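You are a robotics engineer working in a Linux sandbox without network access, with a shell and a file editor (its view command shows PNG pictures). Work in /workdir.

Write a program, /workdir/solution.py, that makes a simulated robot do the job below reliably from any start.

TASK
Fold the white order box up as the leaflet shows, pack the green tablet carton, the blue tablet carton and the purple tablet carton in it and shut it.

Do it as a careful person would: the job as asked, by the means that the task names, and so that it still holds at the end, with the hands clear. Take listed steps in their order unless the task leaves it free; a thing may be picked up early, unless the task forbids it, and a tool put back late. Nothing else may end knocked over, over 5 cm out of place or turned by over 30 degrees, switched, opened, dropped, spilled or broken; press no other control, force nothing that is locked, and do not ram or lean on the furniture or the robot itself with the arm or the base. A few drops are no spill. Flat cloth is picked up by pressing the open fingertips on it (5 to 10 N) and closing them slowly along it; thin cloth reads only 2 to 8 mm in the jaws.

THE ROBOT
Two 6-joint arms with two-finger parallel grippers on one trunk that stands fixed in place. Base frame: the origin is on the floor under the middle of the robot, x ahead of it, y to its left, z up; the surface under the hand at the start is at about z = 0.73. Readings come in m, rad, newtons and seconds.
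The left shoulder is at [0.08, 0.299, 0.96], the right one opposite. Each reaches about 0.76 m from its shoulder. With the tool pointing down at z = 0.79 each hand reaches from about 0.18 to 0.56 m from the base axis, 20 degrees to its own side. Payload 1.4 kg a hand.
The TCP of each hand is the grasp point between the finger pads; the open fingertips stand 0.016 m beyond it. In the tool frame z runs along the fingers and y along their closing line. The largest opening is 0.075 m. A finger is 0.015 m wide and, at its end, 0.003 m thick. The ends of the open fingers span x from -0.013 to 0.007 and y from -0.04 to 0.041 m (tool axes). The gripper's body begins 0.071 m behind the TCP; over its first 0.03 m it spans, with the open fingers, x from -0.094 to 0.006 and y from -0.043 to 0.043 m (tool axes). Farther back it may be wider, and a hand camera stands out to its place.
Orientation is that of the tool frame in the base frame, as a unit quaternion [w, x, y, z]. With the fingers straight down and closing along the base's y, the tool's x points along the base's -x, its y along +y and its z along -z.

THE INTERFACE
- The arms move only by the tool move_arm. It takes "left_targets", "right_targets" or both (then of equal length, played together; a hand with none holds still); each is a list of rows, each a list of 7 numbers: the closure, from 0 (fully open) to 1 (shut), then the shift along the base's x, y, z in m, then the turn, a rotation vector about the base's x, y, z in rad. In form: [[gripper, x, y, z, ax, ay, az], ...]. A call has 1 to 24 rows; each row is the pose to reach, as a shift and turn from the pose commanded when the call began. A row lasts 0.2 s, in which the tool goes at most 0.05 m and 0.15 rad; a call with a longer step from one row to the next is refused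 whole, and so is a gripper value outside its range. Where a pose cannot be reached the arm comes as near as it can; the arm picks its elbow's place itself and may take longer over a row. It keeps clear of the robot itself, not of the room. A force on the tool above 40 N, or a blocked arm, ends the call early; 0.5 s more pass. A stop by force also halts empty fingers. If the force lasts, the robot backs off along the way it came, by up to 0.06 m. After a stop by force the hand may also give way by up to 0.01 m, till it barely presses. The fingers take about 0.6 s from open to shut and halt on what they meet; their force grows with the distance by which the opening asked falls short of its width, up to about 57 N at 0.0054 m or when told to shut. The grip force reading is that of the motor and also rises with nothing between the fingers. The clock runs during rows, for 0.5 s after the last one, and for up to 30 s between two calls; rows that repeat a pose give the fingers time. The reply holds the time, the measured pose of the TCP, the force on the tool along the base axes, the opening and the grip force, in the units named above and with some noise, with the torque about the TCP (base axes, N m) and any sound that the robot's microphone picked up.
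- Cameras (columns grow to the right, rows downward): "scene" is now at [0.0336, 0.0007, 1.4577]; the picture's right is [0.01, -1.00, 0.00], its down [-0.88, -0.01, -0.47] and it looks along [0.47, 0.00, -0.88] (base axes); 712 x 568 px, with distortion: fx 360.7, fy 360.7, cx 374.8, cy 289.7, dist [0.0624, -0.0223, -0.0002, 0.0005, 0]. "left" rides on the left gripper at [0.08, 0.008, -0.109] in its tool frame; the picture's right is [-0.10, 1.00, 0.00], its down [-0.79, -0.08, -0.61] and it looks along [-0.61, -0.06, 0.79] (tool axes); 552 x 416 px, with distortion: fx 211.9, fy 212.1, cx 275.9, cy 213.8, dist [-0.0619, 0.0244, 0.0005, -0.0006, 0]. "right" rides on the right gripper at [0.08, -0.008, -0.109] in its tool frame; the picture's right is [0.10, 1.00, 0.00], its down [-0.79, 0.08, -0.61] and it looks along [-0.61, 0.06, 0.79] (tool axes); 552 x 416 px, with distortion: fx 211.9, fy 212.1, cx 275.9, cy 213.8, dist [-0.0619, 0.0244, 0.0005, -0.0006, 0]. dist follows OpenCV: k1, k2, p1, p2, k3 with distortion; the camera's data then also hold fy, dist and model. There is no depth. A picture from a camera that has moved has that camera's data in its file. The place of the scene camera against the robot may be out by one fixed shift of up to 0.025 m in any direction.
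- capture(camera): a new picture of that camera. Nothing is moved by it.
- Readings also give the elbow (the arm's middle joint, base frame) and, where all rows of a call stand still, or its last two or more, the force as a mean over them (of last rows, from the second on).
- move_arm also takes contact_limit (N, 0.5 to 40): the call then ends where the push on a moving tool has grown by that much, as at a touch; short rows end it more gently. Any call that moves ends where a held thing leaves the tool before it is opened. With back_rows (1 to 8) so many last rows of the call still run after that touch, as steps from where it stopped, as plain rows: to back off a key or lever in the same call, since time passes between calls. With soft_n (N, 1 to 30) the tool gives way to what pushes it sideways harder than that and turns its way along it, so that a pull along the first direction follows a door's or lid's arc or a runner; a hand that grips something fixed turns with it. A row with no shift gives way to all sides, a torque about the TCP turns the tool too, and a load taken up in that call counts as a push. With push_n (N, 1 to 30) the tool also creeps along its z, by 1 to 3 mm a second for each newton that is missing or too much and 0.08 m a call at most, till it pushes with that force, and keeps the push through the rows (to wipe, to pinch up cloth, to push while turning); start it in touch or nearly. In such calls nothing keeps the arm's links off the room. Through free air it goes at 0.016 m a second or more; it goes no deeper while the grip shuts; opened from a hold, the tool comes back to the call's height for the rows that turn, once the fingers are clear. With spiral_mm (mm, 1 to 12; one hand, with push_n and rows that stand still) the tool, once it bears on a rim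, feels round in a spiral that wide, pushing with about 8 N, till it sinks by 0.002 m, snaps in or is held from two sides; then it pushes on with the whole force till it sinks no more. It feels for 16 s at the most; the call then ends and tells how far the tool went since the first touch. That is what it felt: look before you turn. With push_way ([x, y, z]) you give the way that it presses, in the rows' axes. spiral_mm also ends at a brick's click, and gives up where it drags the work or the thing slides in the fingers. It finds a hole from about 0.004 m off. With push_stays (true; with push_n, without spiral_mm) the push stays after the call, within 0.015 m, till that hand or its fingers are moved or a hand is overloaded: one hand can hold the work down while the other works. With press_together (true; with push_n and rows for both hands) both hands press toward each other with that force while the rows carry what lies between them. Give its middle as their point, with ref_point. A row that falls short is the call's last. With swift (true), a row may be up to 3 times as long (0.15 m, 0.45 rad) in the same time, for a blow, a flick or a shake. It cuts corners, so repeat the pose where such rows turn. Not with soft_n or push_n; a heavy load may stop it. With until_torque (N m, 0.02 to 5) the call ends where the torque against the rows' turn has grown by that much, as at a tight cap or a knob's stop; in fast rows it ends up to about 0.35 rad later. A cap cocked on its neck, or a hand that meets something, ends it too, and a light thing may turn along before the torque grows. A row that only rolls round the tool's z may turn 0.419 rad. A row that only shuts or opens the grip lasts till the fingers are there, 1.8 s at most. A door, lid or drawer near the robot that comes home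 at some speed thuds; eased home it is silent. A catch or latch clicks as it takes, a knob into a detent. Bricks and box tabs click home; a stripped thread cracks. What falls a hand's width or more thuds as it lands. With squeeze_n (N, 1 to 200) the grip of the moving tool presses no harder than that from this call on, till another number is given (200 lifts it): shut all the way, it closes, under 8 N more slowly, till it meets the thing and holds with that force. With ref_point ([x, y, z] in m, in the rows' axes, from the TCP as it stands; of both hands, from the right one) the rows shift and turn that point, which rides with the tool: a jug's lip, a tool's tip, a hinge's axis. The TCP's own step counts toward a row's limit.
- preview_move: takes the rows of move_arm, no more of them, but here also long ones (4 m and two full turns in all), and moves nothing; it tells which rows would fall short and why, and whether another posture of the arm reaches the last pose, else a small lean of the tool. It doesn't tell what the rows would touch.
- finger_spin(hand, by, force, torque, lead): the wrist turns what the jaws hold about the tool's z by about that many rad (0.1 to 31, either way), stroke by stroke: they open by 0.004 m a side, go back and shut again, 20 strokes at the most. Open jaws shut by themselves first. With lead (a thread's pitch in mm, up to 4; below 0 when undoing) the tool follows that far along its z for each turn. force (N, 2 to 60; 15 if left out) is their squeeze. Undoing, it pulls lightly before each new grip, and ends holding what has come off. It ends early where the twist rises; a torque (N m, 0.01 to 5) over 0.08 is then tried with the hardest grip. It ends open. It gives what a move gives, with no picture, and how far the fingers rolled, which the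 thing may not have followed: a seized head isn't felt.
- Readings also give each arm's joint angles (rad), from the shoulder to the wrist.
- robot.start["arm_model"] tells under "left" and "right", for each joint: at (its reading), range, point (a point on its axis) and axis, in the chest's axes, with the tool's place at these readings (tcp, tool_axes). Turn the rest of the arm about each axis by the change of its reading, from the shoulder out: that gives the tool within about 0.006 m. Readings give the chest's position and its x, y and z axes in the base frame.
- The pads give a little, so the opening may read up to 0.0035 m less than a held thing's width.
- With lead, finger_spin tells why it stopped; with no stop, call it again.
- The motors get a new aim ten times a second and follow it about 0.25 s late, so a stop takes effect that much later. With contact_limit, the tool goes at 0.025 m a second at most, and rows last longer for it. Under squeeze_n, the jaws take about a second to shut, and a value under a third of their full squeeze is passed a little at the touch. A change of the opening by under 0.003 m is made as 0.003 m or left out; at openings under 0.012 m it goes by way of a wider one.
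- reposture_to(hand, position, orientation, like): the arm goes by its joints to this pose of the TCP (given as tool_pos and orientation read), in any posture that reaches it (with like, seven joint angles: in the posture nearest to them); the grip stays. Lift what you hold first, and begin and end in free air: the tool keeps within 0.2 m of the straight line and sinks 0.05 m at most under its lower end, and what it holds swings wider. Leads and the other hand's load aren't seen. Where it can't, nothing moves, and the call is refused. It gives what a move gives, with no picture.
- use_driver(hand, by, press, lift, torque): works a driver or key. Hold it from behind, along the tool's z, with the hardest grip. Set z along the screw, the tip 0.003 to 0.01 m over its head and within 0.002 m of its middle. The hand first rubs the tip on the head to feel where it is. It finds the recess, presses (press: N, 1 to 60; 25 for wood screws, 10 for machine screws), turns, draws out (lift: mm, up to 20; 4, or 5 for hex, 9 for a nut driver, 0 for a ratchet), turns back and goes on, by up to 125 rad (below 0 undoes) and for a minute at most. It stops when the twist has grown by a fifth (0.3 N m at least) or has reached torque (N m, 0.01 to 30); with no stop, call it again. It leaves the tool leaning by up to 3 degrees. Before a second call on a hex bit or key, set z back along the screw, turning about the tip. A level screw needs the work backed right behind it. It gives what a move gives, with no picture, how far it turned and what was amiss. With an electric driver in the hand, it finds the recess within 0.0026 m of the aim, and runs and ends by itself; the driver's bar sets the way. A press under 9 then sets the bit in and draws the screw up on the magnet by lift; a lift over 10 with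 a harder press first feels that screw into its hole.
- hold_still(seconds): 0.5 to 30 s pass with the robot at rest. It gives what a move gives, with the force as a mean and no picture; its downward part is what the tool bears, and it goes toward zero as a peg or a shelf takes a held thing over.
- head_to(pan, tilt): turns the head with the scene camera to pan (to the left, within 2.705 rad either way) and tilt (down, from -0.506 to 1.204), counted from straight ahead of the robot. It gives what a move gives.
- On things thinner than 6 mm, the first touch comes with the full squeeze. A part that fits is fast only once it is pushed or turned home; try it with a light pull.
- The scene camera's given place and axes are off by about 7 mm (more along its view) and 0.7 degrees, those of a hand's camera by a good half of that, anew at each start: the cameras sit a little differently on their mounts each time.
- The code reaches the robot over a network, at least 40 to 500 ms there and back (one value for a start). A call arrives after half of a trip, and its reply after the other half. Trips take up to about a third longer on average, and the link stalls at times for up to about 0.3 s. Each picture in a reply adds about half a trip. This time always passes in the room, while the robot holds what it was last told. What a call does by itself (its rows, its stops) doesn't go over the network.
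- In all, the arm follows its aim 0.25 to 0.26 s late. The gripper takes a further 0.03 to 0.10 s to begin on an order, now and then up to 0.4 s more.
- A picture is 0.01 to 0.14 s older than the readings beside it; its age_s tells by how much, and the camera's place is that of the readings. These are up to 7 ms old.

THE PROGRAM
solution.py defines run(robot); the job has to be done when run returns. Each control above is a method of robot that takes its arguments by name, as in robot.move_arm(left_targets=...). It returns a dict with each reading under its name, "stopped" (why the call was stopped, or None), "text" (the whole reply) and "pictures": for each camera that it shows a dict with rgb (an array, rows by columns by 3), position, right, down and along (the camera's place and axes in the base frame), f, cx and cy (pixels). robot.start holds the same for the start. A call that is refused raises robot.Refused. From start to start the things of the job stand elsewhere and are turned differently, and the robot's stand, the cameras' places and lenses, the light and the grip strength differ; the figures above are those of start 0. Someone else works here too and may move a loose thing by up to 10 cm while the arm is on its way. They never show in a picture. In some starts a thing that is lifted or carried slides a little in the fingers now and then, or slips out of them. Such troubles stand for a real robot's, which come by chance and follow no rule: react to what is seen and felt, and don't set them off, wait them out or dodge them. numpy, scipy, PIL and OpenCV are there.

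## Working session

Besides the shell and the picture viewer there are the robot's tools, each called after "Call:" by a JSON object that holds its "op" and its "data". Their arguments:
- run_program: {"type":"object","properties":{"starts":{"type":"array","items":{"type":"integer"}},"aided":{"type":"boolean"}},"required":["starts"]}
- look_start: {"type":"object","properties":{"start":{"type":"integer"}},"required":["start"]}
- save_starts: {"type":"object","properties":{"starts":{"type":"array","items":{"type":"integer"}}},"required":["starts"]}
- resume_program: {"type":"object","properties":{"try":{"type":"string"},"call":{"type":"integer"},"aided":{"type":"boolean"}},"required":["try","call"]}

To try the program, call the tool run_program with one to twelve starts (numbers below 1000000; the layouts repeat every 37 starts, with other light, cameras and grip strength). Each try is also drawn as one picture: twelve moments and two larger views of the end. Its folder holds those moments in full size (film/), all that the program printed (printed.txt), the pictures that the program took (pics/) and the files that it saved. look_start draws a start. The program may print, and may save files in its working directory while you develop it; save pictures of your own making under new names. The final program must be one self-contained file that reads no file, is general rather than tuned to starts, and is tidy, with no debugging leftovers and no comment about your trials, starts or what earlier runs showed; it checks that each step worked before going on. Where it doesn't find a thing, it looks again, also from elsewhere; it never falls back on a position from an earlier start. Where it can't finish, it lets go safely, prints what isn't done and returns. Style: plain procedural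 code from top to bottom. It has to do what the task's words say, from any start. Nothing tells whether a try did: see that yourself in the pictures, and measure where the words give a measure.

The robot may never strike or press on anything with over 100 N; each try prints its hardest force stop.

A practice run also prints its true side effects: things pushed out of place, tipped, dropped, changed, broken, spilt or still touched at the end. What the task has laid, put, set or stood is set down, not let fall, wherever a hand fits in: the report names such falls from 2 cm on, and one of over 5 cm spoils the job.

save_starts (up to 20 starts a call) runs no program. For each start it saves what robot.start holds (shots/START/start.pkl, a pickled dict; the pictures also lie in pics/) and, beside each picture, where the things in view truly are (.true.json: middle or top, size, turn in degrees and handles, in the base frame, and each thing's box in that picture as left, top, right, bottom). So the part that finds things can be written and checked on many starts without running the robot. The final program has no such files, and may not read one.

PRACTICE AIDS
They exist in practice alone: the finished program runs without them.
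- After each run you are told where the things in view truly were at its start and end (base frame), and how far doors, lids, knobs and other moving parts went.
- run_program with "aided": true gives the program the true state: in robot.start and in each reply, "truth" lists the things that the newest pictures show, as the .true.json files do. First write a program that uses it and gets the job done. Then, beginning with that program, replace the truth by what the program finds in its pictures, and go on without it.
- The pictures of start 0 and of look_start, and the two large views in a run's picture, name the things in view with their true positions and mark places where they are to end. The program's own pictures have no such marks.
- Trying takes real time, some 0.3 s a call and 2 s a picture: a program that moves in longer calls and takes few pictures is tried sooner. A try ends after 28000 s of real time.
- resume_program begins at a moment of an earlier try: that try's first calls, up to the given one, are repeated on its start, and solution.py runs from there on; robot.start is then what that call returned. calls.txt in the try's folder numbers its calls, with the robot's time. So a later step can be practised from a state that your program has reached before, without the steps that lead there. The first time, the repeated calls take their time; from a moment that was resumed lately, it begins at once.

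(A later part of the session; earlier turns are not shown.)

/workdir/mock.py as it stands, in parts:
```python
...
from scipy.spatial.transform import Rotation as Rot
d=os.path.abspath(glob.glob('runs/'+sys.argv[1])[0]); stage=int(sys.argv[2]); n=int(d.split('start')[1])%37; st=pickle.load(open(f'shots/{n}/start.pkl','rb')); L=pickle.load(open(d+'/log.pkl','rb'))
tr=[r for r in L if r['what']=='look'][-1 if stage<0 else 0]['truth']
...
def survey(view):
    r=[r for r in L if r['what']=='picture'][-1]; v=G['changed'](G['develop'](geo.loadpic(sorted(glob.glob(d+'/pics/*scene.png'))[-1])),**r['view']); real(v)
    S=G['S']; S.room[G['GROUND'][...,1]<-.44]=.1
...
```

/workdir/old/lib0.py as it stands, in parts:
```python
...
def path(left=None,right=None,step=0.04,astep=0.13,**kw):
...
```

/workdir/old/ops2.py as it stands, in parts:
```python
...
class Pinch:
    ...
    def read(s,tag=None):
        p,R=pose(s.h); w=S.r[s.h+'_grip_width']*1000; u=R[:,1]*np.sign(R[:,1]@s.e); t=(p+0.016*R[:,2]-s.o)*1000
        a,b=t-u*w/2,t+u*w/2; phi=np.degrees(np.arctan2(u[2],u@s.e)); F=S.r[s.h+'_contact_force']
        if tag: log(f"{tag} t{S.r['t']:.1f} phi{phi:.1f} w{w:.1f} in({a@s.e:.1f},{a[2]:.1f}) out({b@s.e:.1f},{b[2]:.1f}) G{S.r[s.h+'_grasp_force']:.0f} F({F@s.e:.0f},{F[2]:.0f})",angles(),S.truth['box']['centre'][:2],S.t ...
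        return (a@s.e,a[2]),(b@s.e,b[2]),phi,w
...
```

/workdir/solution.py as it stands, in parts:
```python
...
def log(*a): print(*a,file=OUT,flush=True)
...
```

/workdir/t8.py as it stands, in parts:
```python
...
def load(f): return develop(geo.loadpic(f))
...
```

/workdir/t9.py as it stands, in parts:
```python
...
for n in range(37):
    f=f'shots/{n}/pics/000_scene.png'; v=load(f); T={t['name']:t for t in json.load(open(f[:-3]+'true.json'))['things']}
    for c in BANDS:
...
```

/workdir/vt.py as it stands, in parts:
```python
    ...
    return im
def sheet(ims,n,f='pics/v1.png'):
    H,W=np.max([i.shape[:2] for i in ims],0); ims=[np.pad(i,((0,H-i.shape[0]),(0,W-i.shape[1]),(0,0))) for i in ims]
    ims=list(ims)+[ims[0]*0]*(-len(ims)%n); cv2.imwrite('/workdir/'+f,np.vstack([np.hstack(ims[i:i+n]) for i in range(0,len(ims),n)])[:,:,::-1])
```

View /workdir/runs/059_start0/film.png

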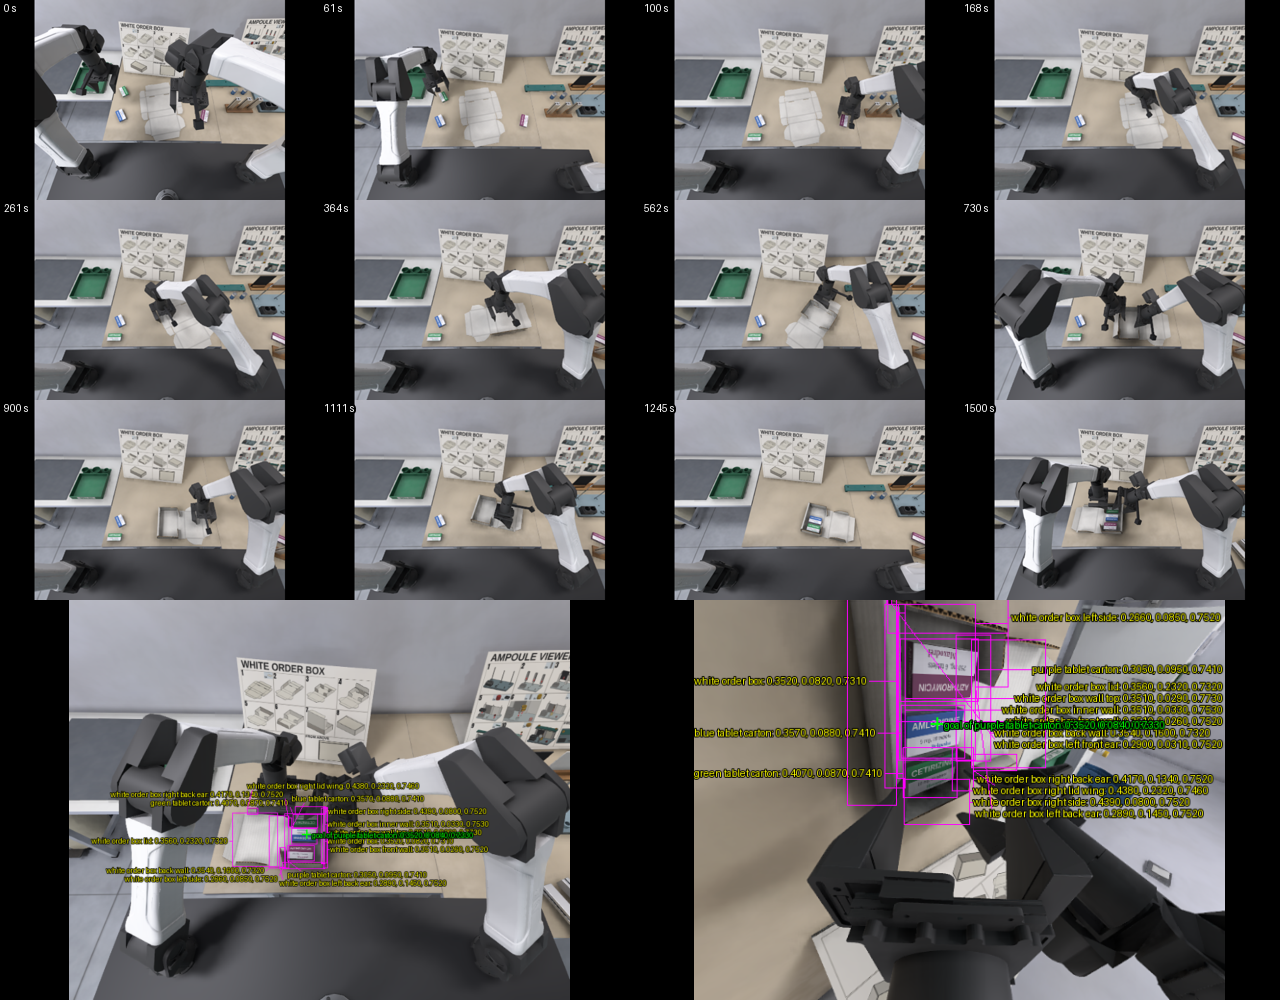

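```bash
cd /workdir; cat > lg.sh <<'E'
#!/bin/bash
# lg.sh run from_mark to_mark [exclude regex] [maxchars]
for d in runs/$1*; do echo "## $d"; awk -v a="$2" -v b="$3" 'BEGIN{on=(a<0)} {if(on)print} /^== MARK/{if($3==a)on=1; if($3==b)on=0}' $d/log.txt | grep -Ev "${4:-zzzz}" | cut -c1-130 | sed 's/ side//; s/^ *//; s/stopped in row//; s/the force on the tool passed its limit.*/FORCE/; s/the held thing left the tool/LEFT/; s/; the comman.*//; s/  */ /g; s/\. / /g; s/\.\]/]/g; s/\[ /[/g; s/-0 /0 /g; s/^look/L/; s/q0\./q/; s/tight travel/TT/; s/'"'"'//g; s/ $//' | tr '\n' '|' | head -c ${5:-4000}; echo; done
E
./lg.sh 059_start0 5 99 '^ *[0-9]+ \['
```

```text
## runs/059_start0
way (right, lid flap, -1) 0.28|L 513 r q74 [9 4 1]|stroke 0 -36 4 fl=16 lead 43 -8|L 523 r q75 [9 3 1] fl23/16|stroke 23 -38 3 fl=72 lead 58 2|closed fl=33 40 41|L 534 r q72 [9 1 1] fl40/33|way (right, left lid wing, -1) 0.26|L 537 r q69 [8 1 1]|stroke 0 -39 3 Lw=1 lead 46 -6|L 547 r q67 [9 0 1] Lw1/1|stroke 1 -39 3 Lw=26 lead 48 -9|L 557 r q68 [10 0 1] Lw26/26|stroke 26 -38 2 Lw=83 lead 63 1|closed Lw=146 18 19|flattened Lw=162|L 571 r q64 [9 0 1] Lw86/86|plan Rw=0 16 [0.31 -0.01 195.45] legs 1|leg left left 1 [0.31 -0.01 195.45]|TT right [-0.047 -0.047 -0.047 -0.047 -0.018 -0.018]|L 577 l q67 [8 1 1]|grip 2.2|L 584 l q65 [5 1 1]|way (right, right lid wing, -1) 0.25|TT right [-0.014 -0.008 -0.005 -0.003 -0.02 -0.02 ]|L 589 r q82 [8 3 1]|stroke 0 -37 3 Rw=1 lead 44 -6|L 599 r q84 [5 6 1] Rw6/1|plan Rw=1 16 [0.39 0.02 528.29] legs 1|leg right right 1 [0.39 0.02 168.29]|L 603 r q70 [6 6 1]|grip 2.2|L 610 r q60 [9 7 1]|way (right, right lid wing, 1) 0.23|L 613 r q82 [9 6 1] Rw-4/1|stroke 0 -33 4 Rw=0 lead 38 -8|L 623 r q81 [7 5 2] Rw-4/1|stroke 0 -34 4 Rw=30 lead 39 -5|L 633 r q81 [6 6 1] Rw31/30|stroke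 31 -40 2 Rw=104 lead 80 3|closed Rw=157 19 20|flattened Rw=172|L 647 r q82 [8 5 1] Rw93/92|== MARK 6 call 647 t 1124 [0.41 0.02 166.8 ] Rs88 Ls90 Rfe90 Lfe90 Rbe89 Lbe71 fw89 wt82 iw97 Rw92 Lw86 fl33|way (left, 50, 1) 0.3|TT right [-0.043 -0.043 -0.043 -0.043 -0.017 -0.017]|carton green q83 [1 7 0 0]|grip 38.6|L 661 l q74 [7 5 1]|L 669 l q81 [7 5 1]|carton green q66 [7 6 0 3]|way (left, 0, 1) 0.22|carton blue q80 [2 11 1 0]|grip 38.6|L 686 l q78 [7 5 1]|L 694 l q82 [7 6 1]|carton blue q75 [6 8 0 3]|plan purple carton 16 [0.35 -0.04 166.79] legs 1|leg left front wall 1 [0.35 -0.04 166.79]|L 700 l q77 [6 7 1]|grip 9.0|L 707 l q78 [6 5 2]|way (right, -50, -1) 0.25|carton purple q79 [16 11 2 0]|!! 713 carry 3 (right hand): FORCE|way (right, -50, -1) 0.25|carton purple q55 [16 5 2 0]|draw purple right [0.24 -0.57 -137 ] 0.06 0.24 [-0.07 0.12 -0.99]|carton purple q61 [20 10 3 0]|carton purple q65 [15 7 2 0]|way (right, -50, -1) 0.25|carton purple q65 [17 6 1 0]|grip 38.6|L 752 r q60 [10 5 1]|L 760 r q64 [10 7 1]|carton purple q61 [12 8 1 3]|== MARK 7 call 763 t 1322 [0.36 -0.04 166.36] Rs89 Ls90 Rfe90 Lfe90 Rbe89 Lbe71 fw89 wt82 iw96 Rw92 Lw86 fl33|plan lid=0 23 [0.36 0.1 361.36] legs 1|leg left right -1 [0.36 0.1 361.36]|TT right [-0.047 -0.047 -0.047 -0.047 -0.018 -0.018]|L 769 l q60 [9 7 1]|grip 2.2|L 777 l q56 [7 16 2]|way (right, -1) 0.29|TT right [-0.047 -0.047 -0.047 -0.045 -0.026 -0.02 ]|L 781 r q58 [7 15 2]|!! 782 hold_down [right hand out of reach, approached as far as the arm can: row 4 (row 4: the arm would meet the other arm;|!! 784 let_go [left hand out of reach, approached as far as the arm can: row 1 (row 1: the arm would meet the other arm; shor|!! 787 let_go [right hand out of reach, approached as far as the arm can: row 1 (row 1: the arm would meet the other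 arm; sho|way (right, -1) 0.29|L 792 r q65 [7 12 2]|!! 795 let_go [left hand out of reach, approached as far as the arm can: row 1 (row 1: the arm would meet the other arm; shor|!! 798 let_go [right hand out of reach, approached as far as the arm can: row 1 (row 1: the arm would meet the other arm; sho|way (right, -1) 0.29|L 803 r q64 [7 12 2]|!! 806 let_go [left hand out of reach, approached as far as the arm can: row 1 (row 1: the arm would meet the other arm; shor|!! 809 let_go [right hand out of reach, approached as far as the arm can: row 1 (row 1: the arm would meet the other arm; sho|way (right, -1) 0.29|L 814 r q64 [7 13 2]|!! 817 let_go [left hand out of reach, approached as far as the arm can: row 1 (row 1: the arm would meet the other arm; shor|!! 820 let_go [right hand out of reach, approached as far as the arm can: row 1 (row 1: the arm would meet the other arm; sho|way (right, -1) 0.28|L 825 r q61 [7 13 2]|!! 828 let_go [left hand out of reach, approached as far as the arm can: row 1 (row 1: the arm would meet the other arm; shor|!! 831 let_go [right 
```

```bash
cd /workdir; ./lg.sh 059_start1 -1 99 '^ *[0-9]+ \[|stroke|grip' 2500 | head -2
```

```text
## runs/059_start1
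L 6 s q74 [1 -11 -1]|L 10 l q87 [-3 -4 -1]|TT right [-0.047 -0.047 -0.047 -0.047 -0.043 -0.043]|L 16 r q90 [1 -2 -0]|TT right [-0.047 -0.047 -0.047 -0.047 -0.043 -0.043]|L 20 s q76 [1 -2 -0]|== MARK 0 call 20 t 50 [0.29 0.07 -67.35]|park green 0.22 [left] {left: 0.25, right: 0.37}|to left [0.28 0 90 ]|carton green q82 [0 1 0 0]|carton green q73 [-5 -10 -1 3]|park green 0.07 [left, right] {left: 0.25, right: 0.37}|to right [0.19 -0.6 240 ]|TT right [-0.047 -0.047 -0.047 -0.047 -0.043 -0.043]|carton green q75 [3 -3 0 3]|carton green q79 [-2 6 1 0]|park blue 0.3 [left] {left: 0.3, right: 0.33}|park purple 0.22 [right] {left: 0.25, right: 0.33}|to right [0.25 -0.33 270 ]|TT right [-0.047 -0.047 -0.047 -0.047 -0.043 -0.043]|carton purple q83 [-5 -2 0 0]|carton purple q77 [-5 -5 0 0]|== MARK 1 call 79 t 167 [0.29 0.07 -67.35]|plan Rs=0 53 [0.35 -0.05 -67.35] legs 1|leg right None None [0.35 -0.05 -67.35]|L 83 r q89 [1 -2 -0]|L 88 r q90 [4 -3 0]|way (right, right, -1) 0.22|L 91 r q84 [2 -3 1]|L 100 r q83 [0 -5 1] Rs24/23|closed Rs=135 19 18|L 111 r q82 [0 -4 1] Rs85/80|way (right, left, 1) 0.21|L 114 r q91 [2 -1 1]|L 124 r q90 [3 2 1] Ls7/2|L 134 r q91 [3 4 1] Ls6/4|L 144 r q92 [4 4 1] Ls8/4|L 154 r q92 [4 4 1] Ls8/5|L 164 r q92 [4 4 1] Ls11/7|way (right, left, 1) 0.25|L 167 r q92 [5 3 1] Ls13/7|L 177 r q94 [5 3 0] Ls34/31|closed Ls=120 20 20|L 189 r q89 [4 4 1] Ls74/71|== MARK 2 call 189 t 354 [0.37 -0.09 -73.82] Rs79 Ls71|plan Rbe=-1 47 [0.35 0.17 181.18] legs 1|leg left left 1 [0.35 0.17 -178.82]|TT right [-0.047 -0.047 -0.047 -0.047 -0.043 -0.043]|L 195 l q91 [4 3 1]|L 203 l q77 [9 4 -0]|way (left, 1, -1) 0.31|L 206 l q81 [6 3 -0]|swept Lbe=172 Ls=50|L 218 l q89 [2 -1 0] Lbe91/90|way (left, -1, -1) 0.26|L 222 l q89 [-2 4 0]|swept Lfe=172 Ls=51|L 234 l q86 [0 9 1] Lfe92/91|way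 (left, 1, 1) 0.21|L 238 l q87 [-7 6 0]|!! 247 fold_ear ["left hand out of reach, approached as far as the arm can: row 2 (row 2: the arm would meet the robots body;|plan Rbe=117 23 [0.29 0.03 -27.53] legs 1|leg left right -1 [0.29 0.03 -27.53]|L 251 l q68 [-17 8 2] Rs78/64 Rbe0/92|plan Rbe=92 25 [0.33 -0.07 24.43] legs 1|leg left left -1 [0.33 -0.07 -335.57]|!! 252 travel ["left hand out of reach, approached as far as the arm can: row 1 (row 1: the arm would meet the robots body; s|Error _answer:53 < call:67 < call:1836 < move:232 < go:248 < travel:882 Refused(row 1 steps farther than a row can; nothing moved|END 478.9 Rs64 Ls57 Lfe90 Rbe92 Lbe89|
```

```bash
cd /workdir; cat > mp.py <<'E'
# mp.py RUN : last survey picture and map of each start
import sys,glob,pickle,zlib,numpy as np,cv2,os
G={}; exec(''.join(open(f).read() for f in sorted(glob.glob('c[1-3].py'))),G)
rows=[]
for d in sorted(glob.glob('runs/'+sys.argv[1]+'*')):
    L=pickle.load(open(d+'/log.pkl','rb')); m=[r for r in L if r['what']=='mark'][0]; s=pickle.loads(zlib.decompress(m['snap']))
    n=[r for r in L if r['what']=='capture' and r['call']<=m['call'] and r['args']['camera']=='scene']
    pic=cv2.imread(sorted(glob.glob(d+'/pics/*scene.png'))[len(n)-1+int(os.path.exists(d+'/pics/000_scene.png'))])
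    table,h=s['dbg']; im=np.zeros(table.shape+(3,),np.uint8); im[table]=(90,130,160); im[h>0]=np.c_[0*h[h>0],np.clip(255-h[h>0]*10,0,255),255+0*h[h>0]]
    im=im[::-1,::-1][30:115]; im=cv2.resize(im,None,fx=4,fy=4,interpolation=cv2.INTER_NEAREST)
    for y in np.arange(-.6,.61,.2): cv2.putText(im,'%.1f'%y,(int((.75-y)*400)-10,335),0,.35,(255,255,255))
    for x in np.arange(0,.8,.2): cv2.putText(im,'%.1f'%x,(0,int((.8-x)*400)),0,.35,(255,255,255))
    rows.append(np.hstack([cv2.resize(pic[60:460],(604,340)),im]))
if os.path.exists('pics/v1.png'): os.remove('pics/v1.png')
cv2.imwrite('pics/v1.png',np.vstack(rows))
E
python3 mp.py 059; python3 - <<'E'
import glob,numpy as np
G={}; exec(''.join(open('/workdir/'+f).read() for f in ['c1.py','c2.py','c3.py','c4.py']),G)
p,R,_=G['pose_for']('right',G['REST']['right']); print(p,R[:,2]); c,r=G['spheres']('right',p,R); print(np.c_[c,r].round(2)[[0,6,11,12,14,15,18]])
E
```

```text
[ 0.13049648 -0.51216405  0.99483237] [ 0.02884085 -0.08679854 -0.99580832]
[[ 0.17 -0.5   0.99  0.01]
 [ 0.17 -0.56  1.09  0.03]
 [ 0.14 -0.54  1.16  0.04]
 [ 0.1  -0.42  1.1   0.03]
 [ 0.15 -0.58  1.17  0.04]
 [ 0.14 -0.53  1.24  0.04]
 [ 0.08 -0.36  1.23  0.04]]
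```

View /workdir/pics/v1.png

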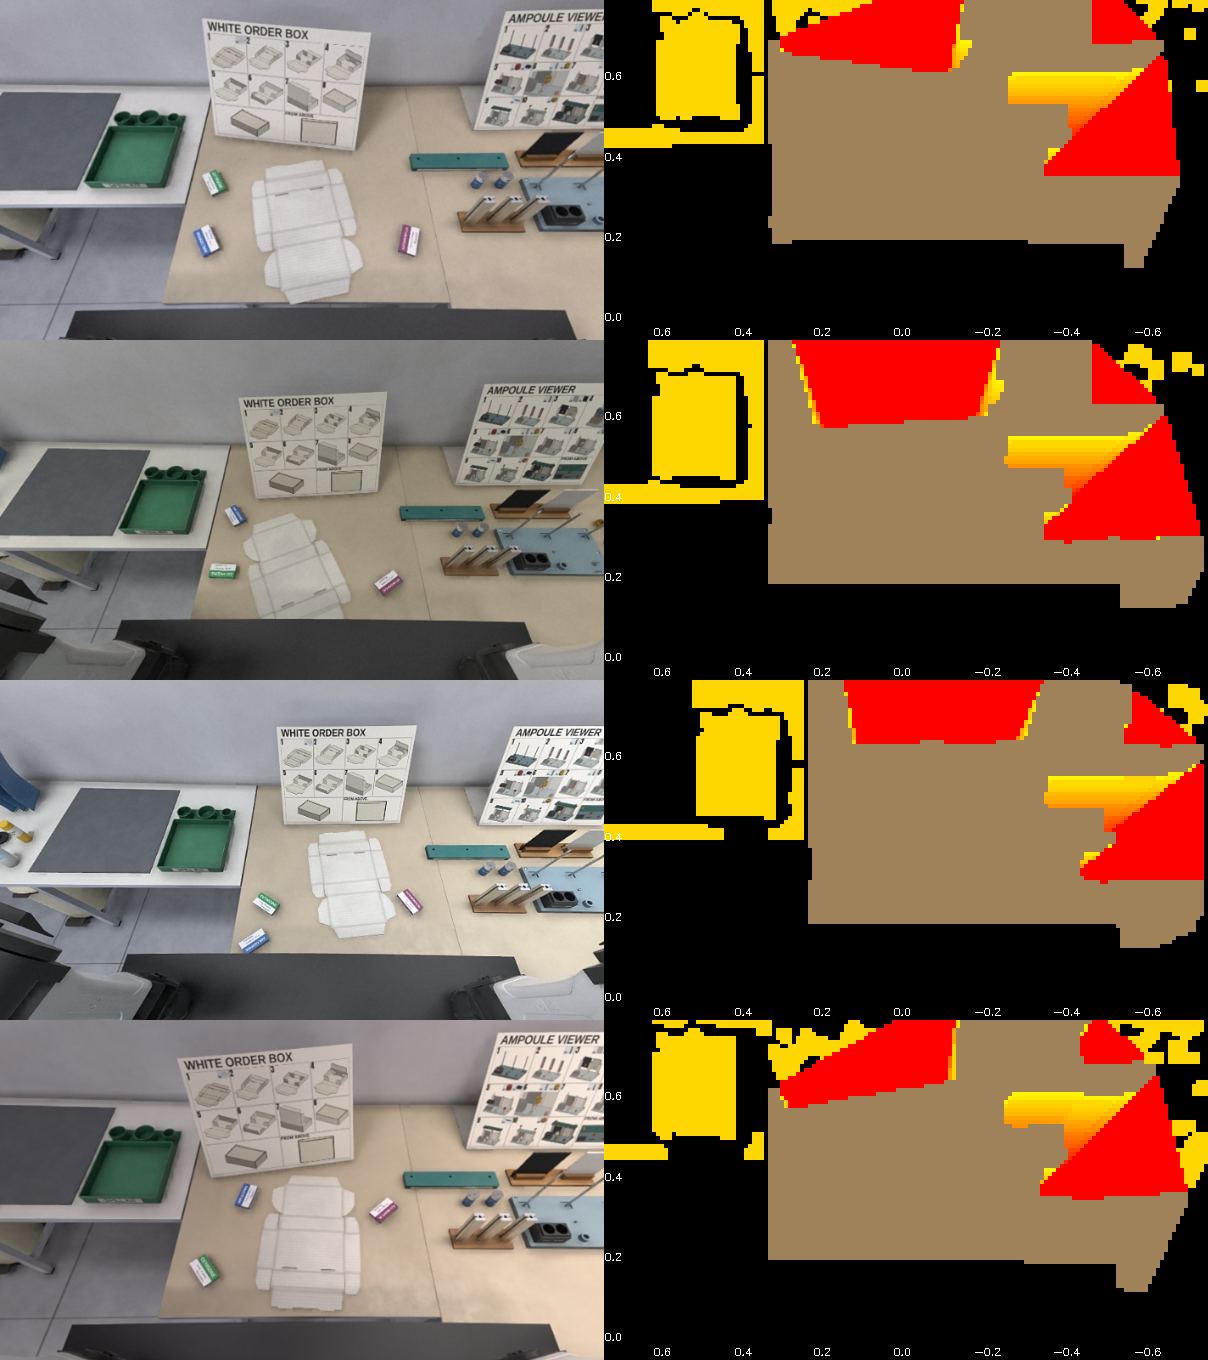

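```bash
cd /workdir; ./lg.sh 059_start4 -1 99 '^ *[0-9]+ \[|stroke|grip|tight|swept|look.*\] *$' 6000
```

```text
## runs/059_start4
== MARK 0 call 19 t 48 [0.36 0.01 -92.72]|park green 0.25 [left] {left: 0.29, right: 0.37}|to left [0.46 0.29 90 ]|carton green q81 [-2 1 1 0]|carton green q83 [1 2 0 0]|park blue 0.23 [] {left: 0.29, right: 0.37}|park purple 0.2 [right] {left: 0.29, right: 0.37}|to right [0.24 -0.6 240 ]|carton purple q85 [4 0 -1 0]|carton purple q80 [3 7 -1 0]|== MARK 1 call 60 t 119 [0.36 0.01 -92.72]|plan Rs=0 38 [0.32 -0.07 -92.72] legs 1|leg right None None [0.32 -0.07 -92.72]|way (right, left, 1) 0.21|L 82 r q93 [5 4 1] Ls4/0|L 92 r q93 [6 5 1] Ls1/0|L 101 r q93 [6 4 1] Ls1/1|L 111 r q93 [6 4 1] Ls3/2|L 121 r q93 [6 3 1] Ls6/2|way (right, right, -1) 0.25|L 134 r q90 [6 1 1] Rs32/30|closed Rs=136 21 20|L 147 r q89 [7 2 1] Rs82/81|way (right, left, 1) 0.25|L 150 r q91 [7 2 1] Ls2/2|L 160 r q92 [6 3 1] Ls10/6|L 170 r q90 [8 5 1] Ls26/23|closed Ls=134 18 19|L 183 r q85 [7 5 1] Ls83/79|== MARK 2 call 183 t 310 [0.34 -0.1 -96.96] Rs80 Ls79|way (right, 1, 1) 0.31|L 198 r q89 [8 1 0] Rbe88/87|way (right, 1, -1) 0.23|L 213 r q90 [10 1 1] Lbe91/89|plan Rfe=0 23 [0.34 0.12 21.67] legs 1|leg right left 1 [0.34 0.12 21.67]|way (left, -1, -1) 0.31|L 242 l q89 [2 3 0] Lfe89/89|way (left, -1, 1) 0.24|L 257 l q85 [2 5 1] Rfe88/89|== MARK 3 call 257 t 435 [0.34 0.13 18.9 ] Rs65 Ls64 Rfe89 Lfe89 Rbe86 Lbe89|way (left, hem, -1) 0.28|L 270 l q83 [2 0 0] wt2/5 iw1/-1|L 279 l q85 [1 0 0] wt10/17 iw6/-1|L 289 l q83 [1 0 1] wt7/13 iw4/-1|L 299 l q82 [3 -1 1] wt12/19 iw6/-1|!! 304 pinch_flap 7 (left hand): LEFT|L 308 l q83 [2 -1 1] wt19/30 iw14/1|way (left, right, 1) 0.32|L 311 l q83 [1 2 1] wt19/30 iw14/1|L 318 l q80 [2 5 1] wt19/30 iw13/1|way (left, hem, -1) 0.21|L 321 l q80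 [0 4 1] wt18/30 iw13/1|closed hem=147 17 17|L 334 l q81 [0 1 1] wt53/81 iw34/1|plan upright left 17 [0.36 0.12 40.53] legs 1|leg left right 1 [0.36 0.12 40.53]|L 337 l q80 [0 3 1] wt53/81 iw35/1|L 344 l q84 [1 4 1] wt53/81 iw34/1|way (left, left, -1) 0.26|L 347 l q82 [1 5 1] wt54/81 iw32/1|L 354 l q81 [0 4 0] wt55/81 iw31/1|== MARK 4 call 354 t 576 [0.35 0.12 41.06] Rs81 Ls80 Rfe88 Lfe88 Rbe86 Lbe88 wt81|plan front 23 [0.35 0 176.06] legs 1|leg right left -1 [0.35 0 176.06]|L 359 r q82 [1 4 0] wt55/81 iw30/1|L 367 r q82 [5 5 1] wt55/81 iw30/1|way (right, 1) 0.24|L 371 r q84 [6 4 1] wt56/81 iw29/1|L 377 l q80 [5 4 1] wt60/81 iw26/1|L 387 l q84 [5 3 0] fw26/29 iw26/-1|!! 398 follow 3 (left hand): LEFT|way (right, 1) 0.24|L 403 r q72 [4 6 2] fw26/48 wt60/82 iw28/1|L 408 l q86 [4 4 1] fw51/48 wt60/81 iw27/1|!! 423 follow 3 (left hand): LEFT|way (right, 1) 0.24|L 428 r q77 [5 4 2] wt60/82 iw27/1|L 433 l q86 [4 3 1] fw52/50 wt60/82 iw27/1|!! 448 follow 3 (left hand): LEFT|way (right, 1) 0.24|L 453 r q78 [6 3 2] wt60/82 iw27/1|L 458 l q87 [5 3 1] fw53/50 wt60/82 iw27/1|squeezed 0.0 clicks 0|L 480 l q67 [5 1 1] Rs89/81 Ls88/80 fw84/51 iw96/2|== MARK 5 call 481 t 742 [0.36 0.01 176.16] Rs81 Ls80 Rfe88 Lfe88 Rbe86 Lbe88 fw51 wt82 iw2|way (right, left lid wing, -1) 0.28|L 486 r q75 [6 0 2] Rs88/81 Ls88/80 fw86/51 iw96/2|!! 491 pinch_flap 2 (right hand): FORCE|L 495 r q75 [5 2 2] Rs88/81 Ls88/79 fw87/51 iw96/2 Lw-5/0|L 505 r q75 [6 1 1] Rs88/81 Ls87/79 fw88/50 iw95/1 Lw-9/0|L 515 r q78 [7 1 1] Rs88/81 Ls87/79 fw88/50 iw95/1 Lw-8/1|L 525 r q74 [7 1 1] Rs88/81 Ls86/79 fw88/50 iw95/1 Lw27/27|closed Lw=150 20 20|flattened Lw=167|L 539 r q70 [4 1 1] Rs88/81 Ls86/79 fw89/50 iw95/1 Lw89/88|way (right, lid flap, -1) 0.27|L 542 r q82 [4 1 1] fw91/50 iw95/1|L 552 r q86 [4 0 1] fw91/50 iw95/1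 fl43/37|closed fl=102 44 45|L 564 r q86 [4 1 1] fw91/50 iw96/1 fl64/60|plan Rw=1 17 [0.41 0.03 522.33] legs 1|leg left front wall 1 [0.41 0.03 162.33]|L 569 l q76 [4 0 1] fw91/50 iw96/1|L 576 l q42 [25 34 0] fw91/51 wt84/59 iw96/-1|L 580 s q82 [7 3 1] fw91/51 wt84/59 iw96/-1|way (right, right lid wing, 1) 0.23|L 583 r q85 [6 3 1] fw92/51 wt84/59 iw96/-1|L 593 r q83 [5 3 1] fw92/51 wt84/59 iw96/-1 Rw50/50|closed Rw=158 20 20|flattened Rw=172|L 607 r q83 [5 4 1] fw92/51 wt84/59 iw96/-1 Rw92/92|== MARK 6 call 607 t 927 [0.39 0 163.18] Rs81 Ls79 Rfe88 Lfe89 Rbe86 Lbe88 fw51 wt59 Rw92 Lw87 fl59|way (left, 50, -1) 0.31|carton green q82 [2 10 1 0]|L 620 l q14 [55 105 -11] fw92/52 wt84/70 iw96/0|L 628 l q11 [57 125 -13] fw92/42 wt84/75 iw96/2|carton green q64 [7 6 1 0]|draw blue left [0.45 0.18 -14 ] 0.07 0.31 [0.26 -0.22 -0.94]|carton blue q88 [5 9 2 0]|carton blue q88 [5 7 1 0]|way (left, 0, 1) 0.24|carton blue q84 [3 8 2 0]|L 650 l q13 [57 125 -13] fw92/42 wt84/75 iw96/2|L 658 l q19 [58 133 -11] fw92/41 wt84/75 iw96/2|carton blue q73 [8 5 1 0]|plan purple carton 16 [0.35 -0.02 508.18] legs 1|leg right right 1 [0.35 -0.02 148.18]|L 667 r q30 [58 133 -11] fw92/41 wt84/75 iw96/2|L 671 s q76 [9 5 1] fw92/41 wt84/75 iw96/2|way (right, -50, -1) 0.35|carton purple q82 [9 2 0 0]|L 684 r q71 [9 4 1] fw92/41 wt84/75 iw97/2|L 692 r q72 [9 3 1] fw92/40 wt84/75 iw96/2|carton purple q67 [8 5 3 3]|== MARK 7 call 695 t 1061 [0.34 -0.12 175.26] Rs81 Ls79 Rfe88 Lfe88 Rbe86 Lbe88 fw40 wt75 iw2 Rw92 Lw87 fl59|plan lid=0 25 [0.36 0.06 355.26] legs 1|leg left right -1 [0.36 0.06 355.26]|L 701 l q76 [9 4 1] fw91/40 wt84/75 iw96/2|!! 706 slide_box [heard: thud, thud]|L 709 l q81 [6 6 1] fw91/45 wt85/75 iw97/2|way (right, -1) 0.28|L 713 r q71 [6 7 1] fw91/45 wt85/75 iw97/2|!! 714 hold_down [right hand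 out of reach, approached as far as the arm can: row 4 (row 4: the arm would meet the other arm;|!! 716 let_go [left hand out of reach, approached as far as the arm can: row 1 (row 1: the arm would meet the other arm; shor|!! 719 let_go [right hand out of reach, approached as far as the arm can: row 1 (row 1: the arm would meet the other arm; sho|way (right, -1) 0.28|L 724 r q66 [4 8 1] fw91/45 wt85/75 iw97/2|!! 727 let_go [left hand out of reach, approached as far as the arm can: row 1 (row 1: the arm would meet the other arm; shor|!! 730 let_go [right hand out of reach, approached as far as the arm can: row 1 (row 1: the arm would meet the other arm; sho|way (right, -1) 0.28|L 735 r q46 [10 11 3] fw91/18 iw97/2|L 74
```

```bash
cd /workdir; ./lg.sh 059_start10 -1 4 '^ *[0-9]+ \[|stroke|grip|tight|swept|look.*\] *$|closed|way' 2600; ./lg.sh 059_start10 4 5 'stroke|grip|tight|swept|look' 2600
```

```text
## runs/059_start10
== MARK 0 call 19 t 49 [0.47 -0.09 96.1 ]|park green 0.17 [left] {left: 0.24, right: 0.37}|to left [0.28 0 270 ]|carton green q81 [-4 -1 -1 0]|carton green q79 [-4 -6 -1 6]|park green 0.11 [left, right] {left: 0.24, right: 0.37}|to right [0.19 -0.6 90 ]|carton green q76 [3 0 0 6]|carton green q76 [3 2 1 0]|park blue 0.25 [] {left: 0.24, right: 0.35}|park purple 0.22 [right] {left: 0.24, right: 0.35}|to right [0.25 -0.4 240 ]|carton purple q81 [-1 0 1 0]|carton purple q82 [-2 1 1 0]|== MARK 1 call 77 t 146 [0.47 -0.09 96.1 ]|plan Rs=0 37 [0.41 -0.15 96.1 ] legs 1|leg right None None [0.41 -0.15 96.1 ]|L 98 r q85 [0 -3 -1] Ls15/12|!! 103 pinch_flap 7 (right hand): LEFT|L 107 r q86 [1 -3 -1] Ls36/34|L 120 r q84 [1 -4 -1] Ls85/81|L 131 r q83 [0 0 -0] Rs10/2|!! 136 pinch_flap 9 (right hand): FORCE|L 140 r q84 [1 1 0] Rs10/4|L 150 r q84 [1 2 -0] Rs12/4|L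 160 r q85 [1 1 -0] Rs12/6|L 170 r q86 [1 1 0] Rs23/20|L 173 r q85 [2 0 0] Rs25/20|L 186 r q86 [1 4 1] Rs33/28|L 199 r q81 [1 5 1] Rs86/80|== MARK 2 call 199 t 340 [0.43 -0.18 93.71] Rs80 Ls80|plan Rbe=-1 39 [0.37 -0.14 408.71] legs 1|leg right right 1 [0.37 -0.14 48.71]|L 226 r q85 [3 4 -0] Rbe92/89|L 242 r q86 [5 0 -1] Rfe84/85|L 257 r q83 [5 -2 0] Lfe85/85|plan Lbe=0 16 [0.37 -0.14 360.05] legs 1|leg right left 1 [0.37 -0.14 0.05]|L 283 r q81 [1 1 -1] Lbe80/78|== MARK 3 call 283 t 486 [0.37 -0.13 4.04] Rs65 Ls66 Rfe85 Lfe85 Rbe88 Lbe78|L 306 r q86 [5 -2 -1] wt1/3 iw1/-1|L 316 r q85 [4 -3 -1] wt1/3 iw1/-1|L 325 r q86 [4 -2 -1] wt7/12 iw3/-1|L 334 r q86 [4 -2 -0] wt12/19 iw5/-1|L 344 r q86 [4 -3 0] wt19/29 iw9/0|L 347 r q85 [4 -2 1] wt21/29 iw9/0|L 358 r q84 [3 -1 -1] wt54/78 iw30/1|L 361 r q84 [3 -1 -0] wt55/78 iw29/1|L 368 r q83 [4 -3 0] wt55/78 iw28/1|== MARK 4 call 368 t 608 [0.38 -0.1 6.2 ] Rs81 Ls81 Rfe85 Lfe85 Rbe88 Lbe77 wt78|
## runs/059_start10
plan front 16 [0.38 -0.06 351.2 ] legs 1|leg right left 1 [0.38 -0.06 -8.8 ]|way (left, -1) 0.25|!! 380 travel [left hand out of reach, approached as far as the arm can: row 5 (row 5: the arm would meet the other arm; shor|!! 387 let_go [right hand out of reach, approached as far as the arm can: row 1 (row 1: the arm would meet the other arm; sho|way (left, -1) 0.25|!! 390 travel [left hand out of reach, approached as far as the arm can: row 2 (row 2: the arm would meet the other arm; shor|!! 395 let_go 3 (left hand): the arm was blocked (arm near the other arm)|!! 397 let_go [right hand out of reach, approached as far as the arm can: row 1 (row 1: the arm would meet the other arm; sho|way (left, -1) 0.25|!! 400 travel [left hand out of reach, approached as far as the arm can: row 2 (row 2: the arm would meet the other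 arm; shor|!! 405 hold_down [left hand out of reach, approached as far as the arm can: row 1 (row 1: the arm would meet the other arm; s|way (left, -1) 0.25|!! 409 travel [left hand out of reach, approached as far as the arm can: row 4 (row 4: the arm would meet the other arm; shor|way (left, -1) 0.25|0 [-6 -1 -2] 2 fw=16 wt=68 iw=-2|1 [-5 1 -1] 2 fw=37 wt=60 iw=-3|2 [-4 -2 -1] 2 fw=64 wt=47 iw=-5|0 [3 0 1] 45 fw=29 wt=63 iw=-1|1 [0 -1 2] 45 fw=29 wt=88 iw=2|2 [0 0 3] 45 fw=35 wt=102 iw=3|3 [-1 1 2] 45 fw=54 wt=91 iw=2|4 [-1 2 2] 45 fw=70 wt=81 iw=2|5 [-1 -2 0] 45 fw=84 wt=79 iw=2|6 [-2 -2 -1] 39 fw=91 wt=87 iw=4|7 [-2 -1 -7] 33 fw=88 wt=94 iw=6|8 [-2 -4 -15] 30 fw=88 wt=89 iw=17|9 [-2 -2 -24] 34 fw=89 wt=88 iw=17|10 [0 3 -26] 37 fw=89 wt=86 iw=24|squeezed 15.3 clicks 0|way (left, -1) 0.25|0 [-1 -1 -1] 44 fw=50 wt=78 iw=31|1 [-3 -1 2] 44 fw=50 wt=78 iw=31|2 [-2 0 3] 44 fw=51 wt=77 iw=31|3 [2 0 1] 44 fw=61 wt=71 iw=30|4 [1 0 -1] 45 fw=84 wt=64 iw=28|5 [1 0 -1] 45 fw=84 wt=64 iw=28|6 [-1 -1 -1] 39 fw=91 wt=64 iw=32|7 [-2 0 14] 33 fw=87 wt=91 iw=49|8 [-1 -1 10] 26 fw=88 wt=98 iw=54|9 [-2 -1 -4] 34 fw=88 wt=96 iw=45|10 [-2 0 1] 38 fw=87 wt=94 iw=39|squeezed 8.5 clicks 0|== MARK 5 call 489 t 764 [0.38 -0.06 -8.89] Rs88 Ls88 Rfe90 Lfe90 Rbe88 Lbe77 fw90 wt70 iw107|
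```

```bash
cd /workdir; python3 - <<'E'
import pickle,numpy as np
L=pickle.load(open('runs/059_start4/log.pkl','rb'))
for r in L:
    if r['what']=='move_arm' and r['call']==398: print(r['stopped']); print([l for l in r['text'].split('\n') if not l.startswith(('left_','right_'))]); print(list(r))
L=pickle.load(open('runs/059_start10/log.pkl','rb'))
for r in L:
    if r['what']=='move_arm' and r['call'] in(380,395): print(r['stopped'],[l for l in r['text'].split('\n') if 'reach' in l])
L=pickle.load(open('runs/059_start0/log.pkl','rb'))
for r in L:
    if r['what']=='move_arm' and (418<=r['call']<=426 or 496<=r['call']<=503): print(r['call'],r['left_contact_force'],r['left_grasp_force'],r['left_grip_width'],r['left_tool_pos'][2],[r['tr'][k] for k in('front wall','wall top','inner wall','right side','left side')])
E
```

```text
['t: 650.0', "left joints allow a turn about the tool's z of: [2.618, -1.571]", 'chest position: [-0.0002, -0.0, 0.9599]', 'chest axes: [[1.0, 0.0, 0.0001], [0.0, 1.0, 0.0], [-0.0001, 0.0, 1.0]]', 'head pan, tilt: [0.0, 1.049]', 'stopped in row 3 (left hand): the held thing left the tool; the commanded pose is now the measured one']
['what', 'call', 'args', 'tr', 'box', 'stopped', 'text', 't', 'left_tool_pos', 'left_orientation', 'left_contact_force', 'left_ft_torque', 'left_grip_width', 'left_grasp_force', 'left_joint angles', 'left_elbow', 'right_tool_pos', 'right_orientation', 'right_contact_force', 'right_ft_torque', 'right_grip_width', 'right_grasp_force', 'right_joint angles', 'right_elbow', "left joints allow a turn about the tool's z of", 'chest position', 'chest axes', 'head pan, tilt', 'stopped in row 3 (left hand)']
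None ['left hand out of reach, approached as far as the arm can: row 5 (row 5: the arm would meet the other arm; short by 0.022 m and 0.052 rad)']
stopped in row 3 (left hand): the arm was blocked (arm near the other arm); the commanded pose is now the measured one ['left hand out of reach, approached as far as the arm can: row 3 (row 3: the arm would meet the other arm; short by 0.004 m and 0.0 rad)']
418 [-0.3, 4.3, -0.2] 0.9 0.0451 0.7823 [87, 72, 1, 82, 80]
419 [2.6, 1.2, 0.9] 0.6 0.0451 0.782 [87, 72, 1, 82, 80]
420 [2.6, -0.2, -0.4] 0.6 0.0451 0.7817 [86, 73, 1, 82, 80]
421 [-0.2, 1.6, 4.6] 1.0 0.0392 0.7802 [91, 78, 7, 86, 85]
422 [-1.7, 4.8, 15.4] 0.6 0.0333 0.7801 [85, 96, 6, 91, 92]
423 [-0.9, 7.1, 16.9] 25.7 0.0305 0.7838 [86, 92, 13, 91, 92]
424 [-0.3, 7.7, 27.1] 3.2 0.0336 0.7821 [86, 91, 14, 91, 92]
425 [-1.0, 10.1, 34.4] 0.2 0.037 0.7775 [86, 91, 15, 91, 92]
426 [-2.3, 4.5, 16.0] 26.2 0.0244 0.7843 [86, 86, 26, 91, 92]
496 [-0.2, 3.2, -1.7] 0.6 0.0451 0.7791 [83, 65, 22, 82, 80]
497 [2.2, 1.4, -1.1] 1.1 0.0451 0.7792 [83, 65, 22, 82, 80]
498 [-0.3, 0.6, 2.4] 0.4 0.0395 0.7769 [90, 69, 29, 86, 88]
499 [-1.2, 4.2, 13.0] 2.3 0.0319 0.7773 [85, 79, 36, 88, 92]
500 [-0.5, 4.4, 4.6] 3.3 0.0244 0.7619 [90, 98, 53, 90, 90]
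501 [-1.9, 1.9, 2.5] 1.1 0.0308 0.7527 [88, 97, 50, 90, 90]
502 [2.2, 0.7, 10.2] 0.1 0.0381 0.7485 [88, 95, 42, 90, 90]
503 [-1.4, 1.7, -3.1] 16.7 0.0112 0.7512 [90, 70, 106, 88, 88]
```

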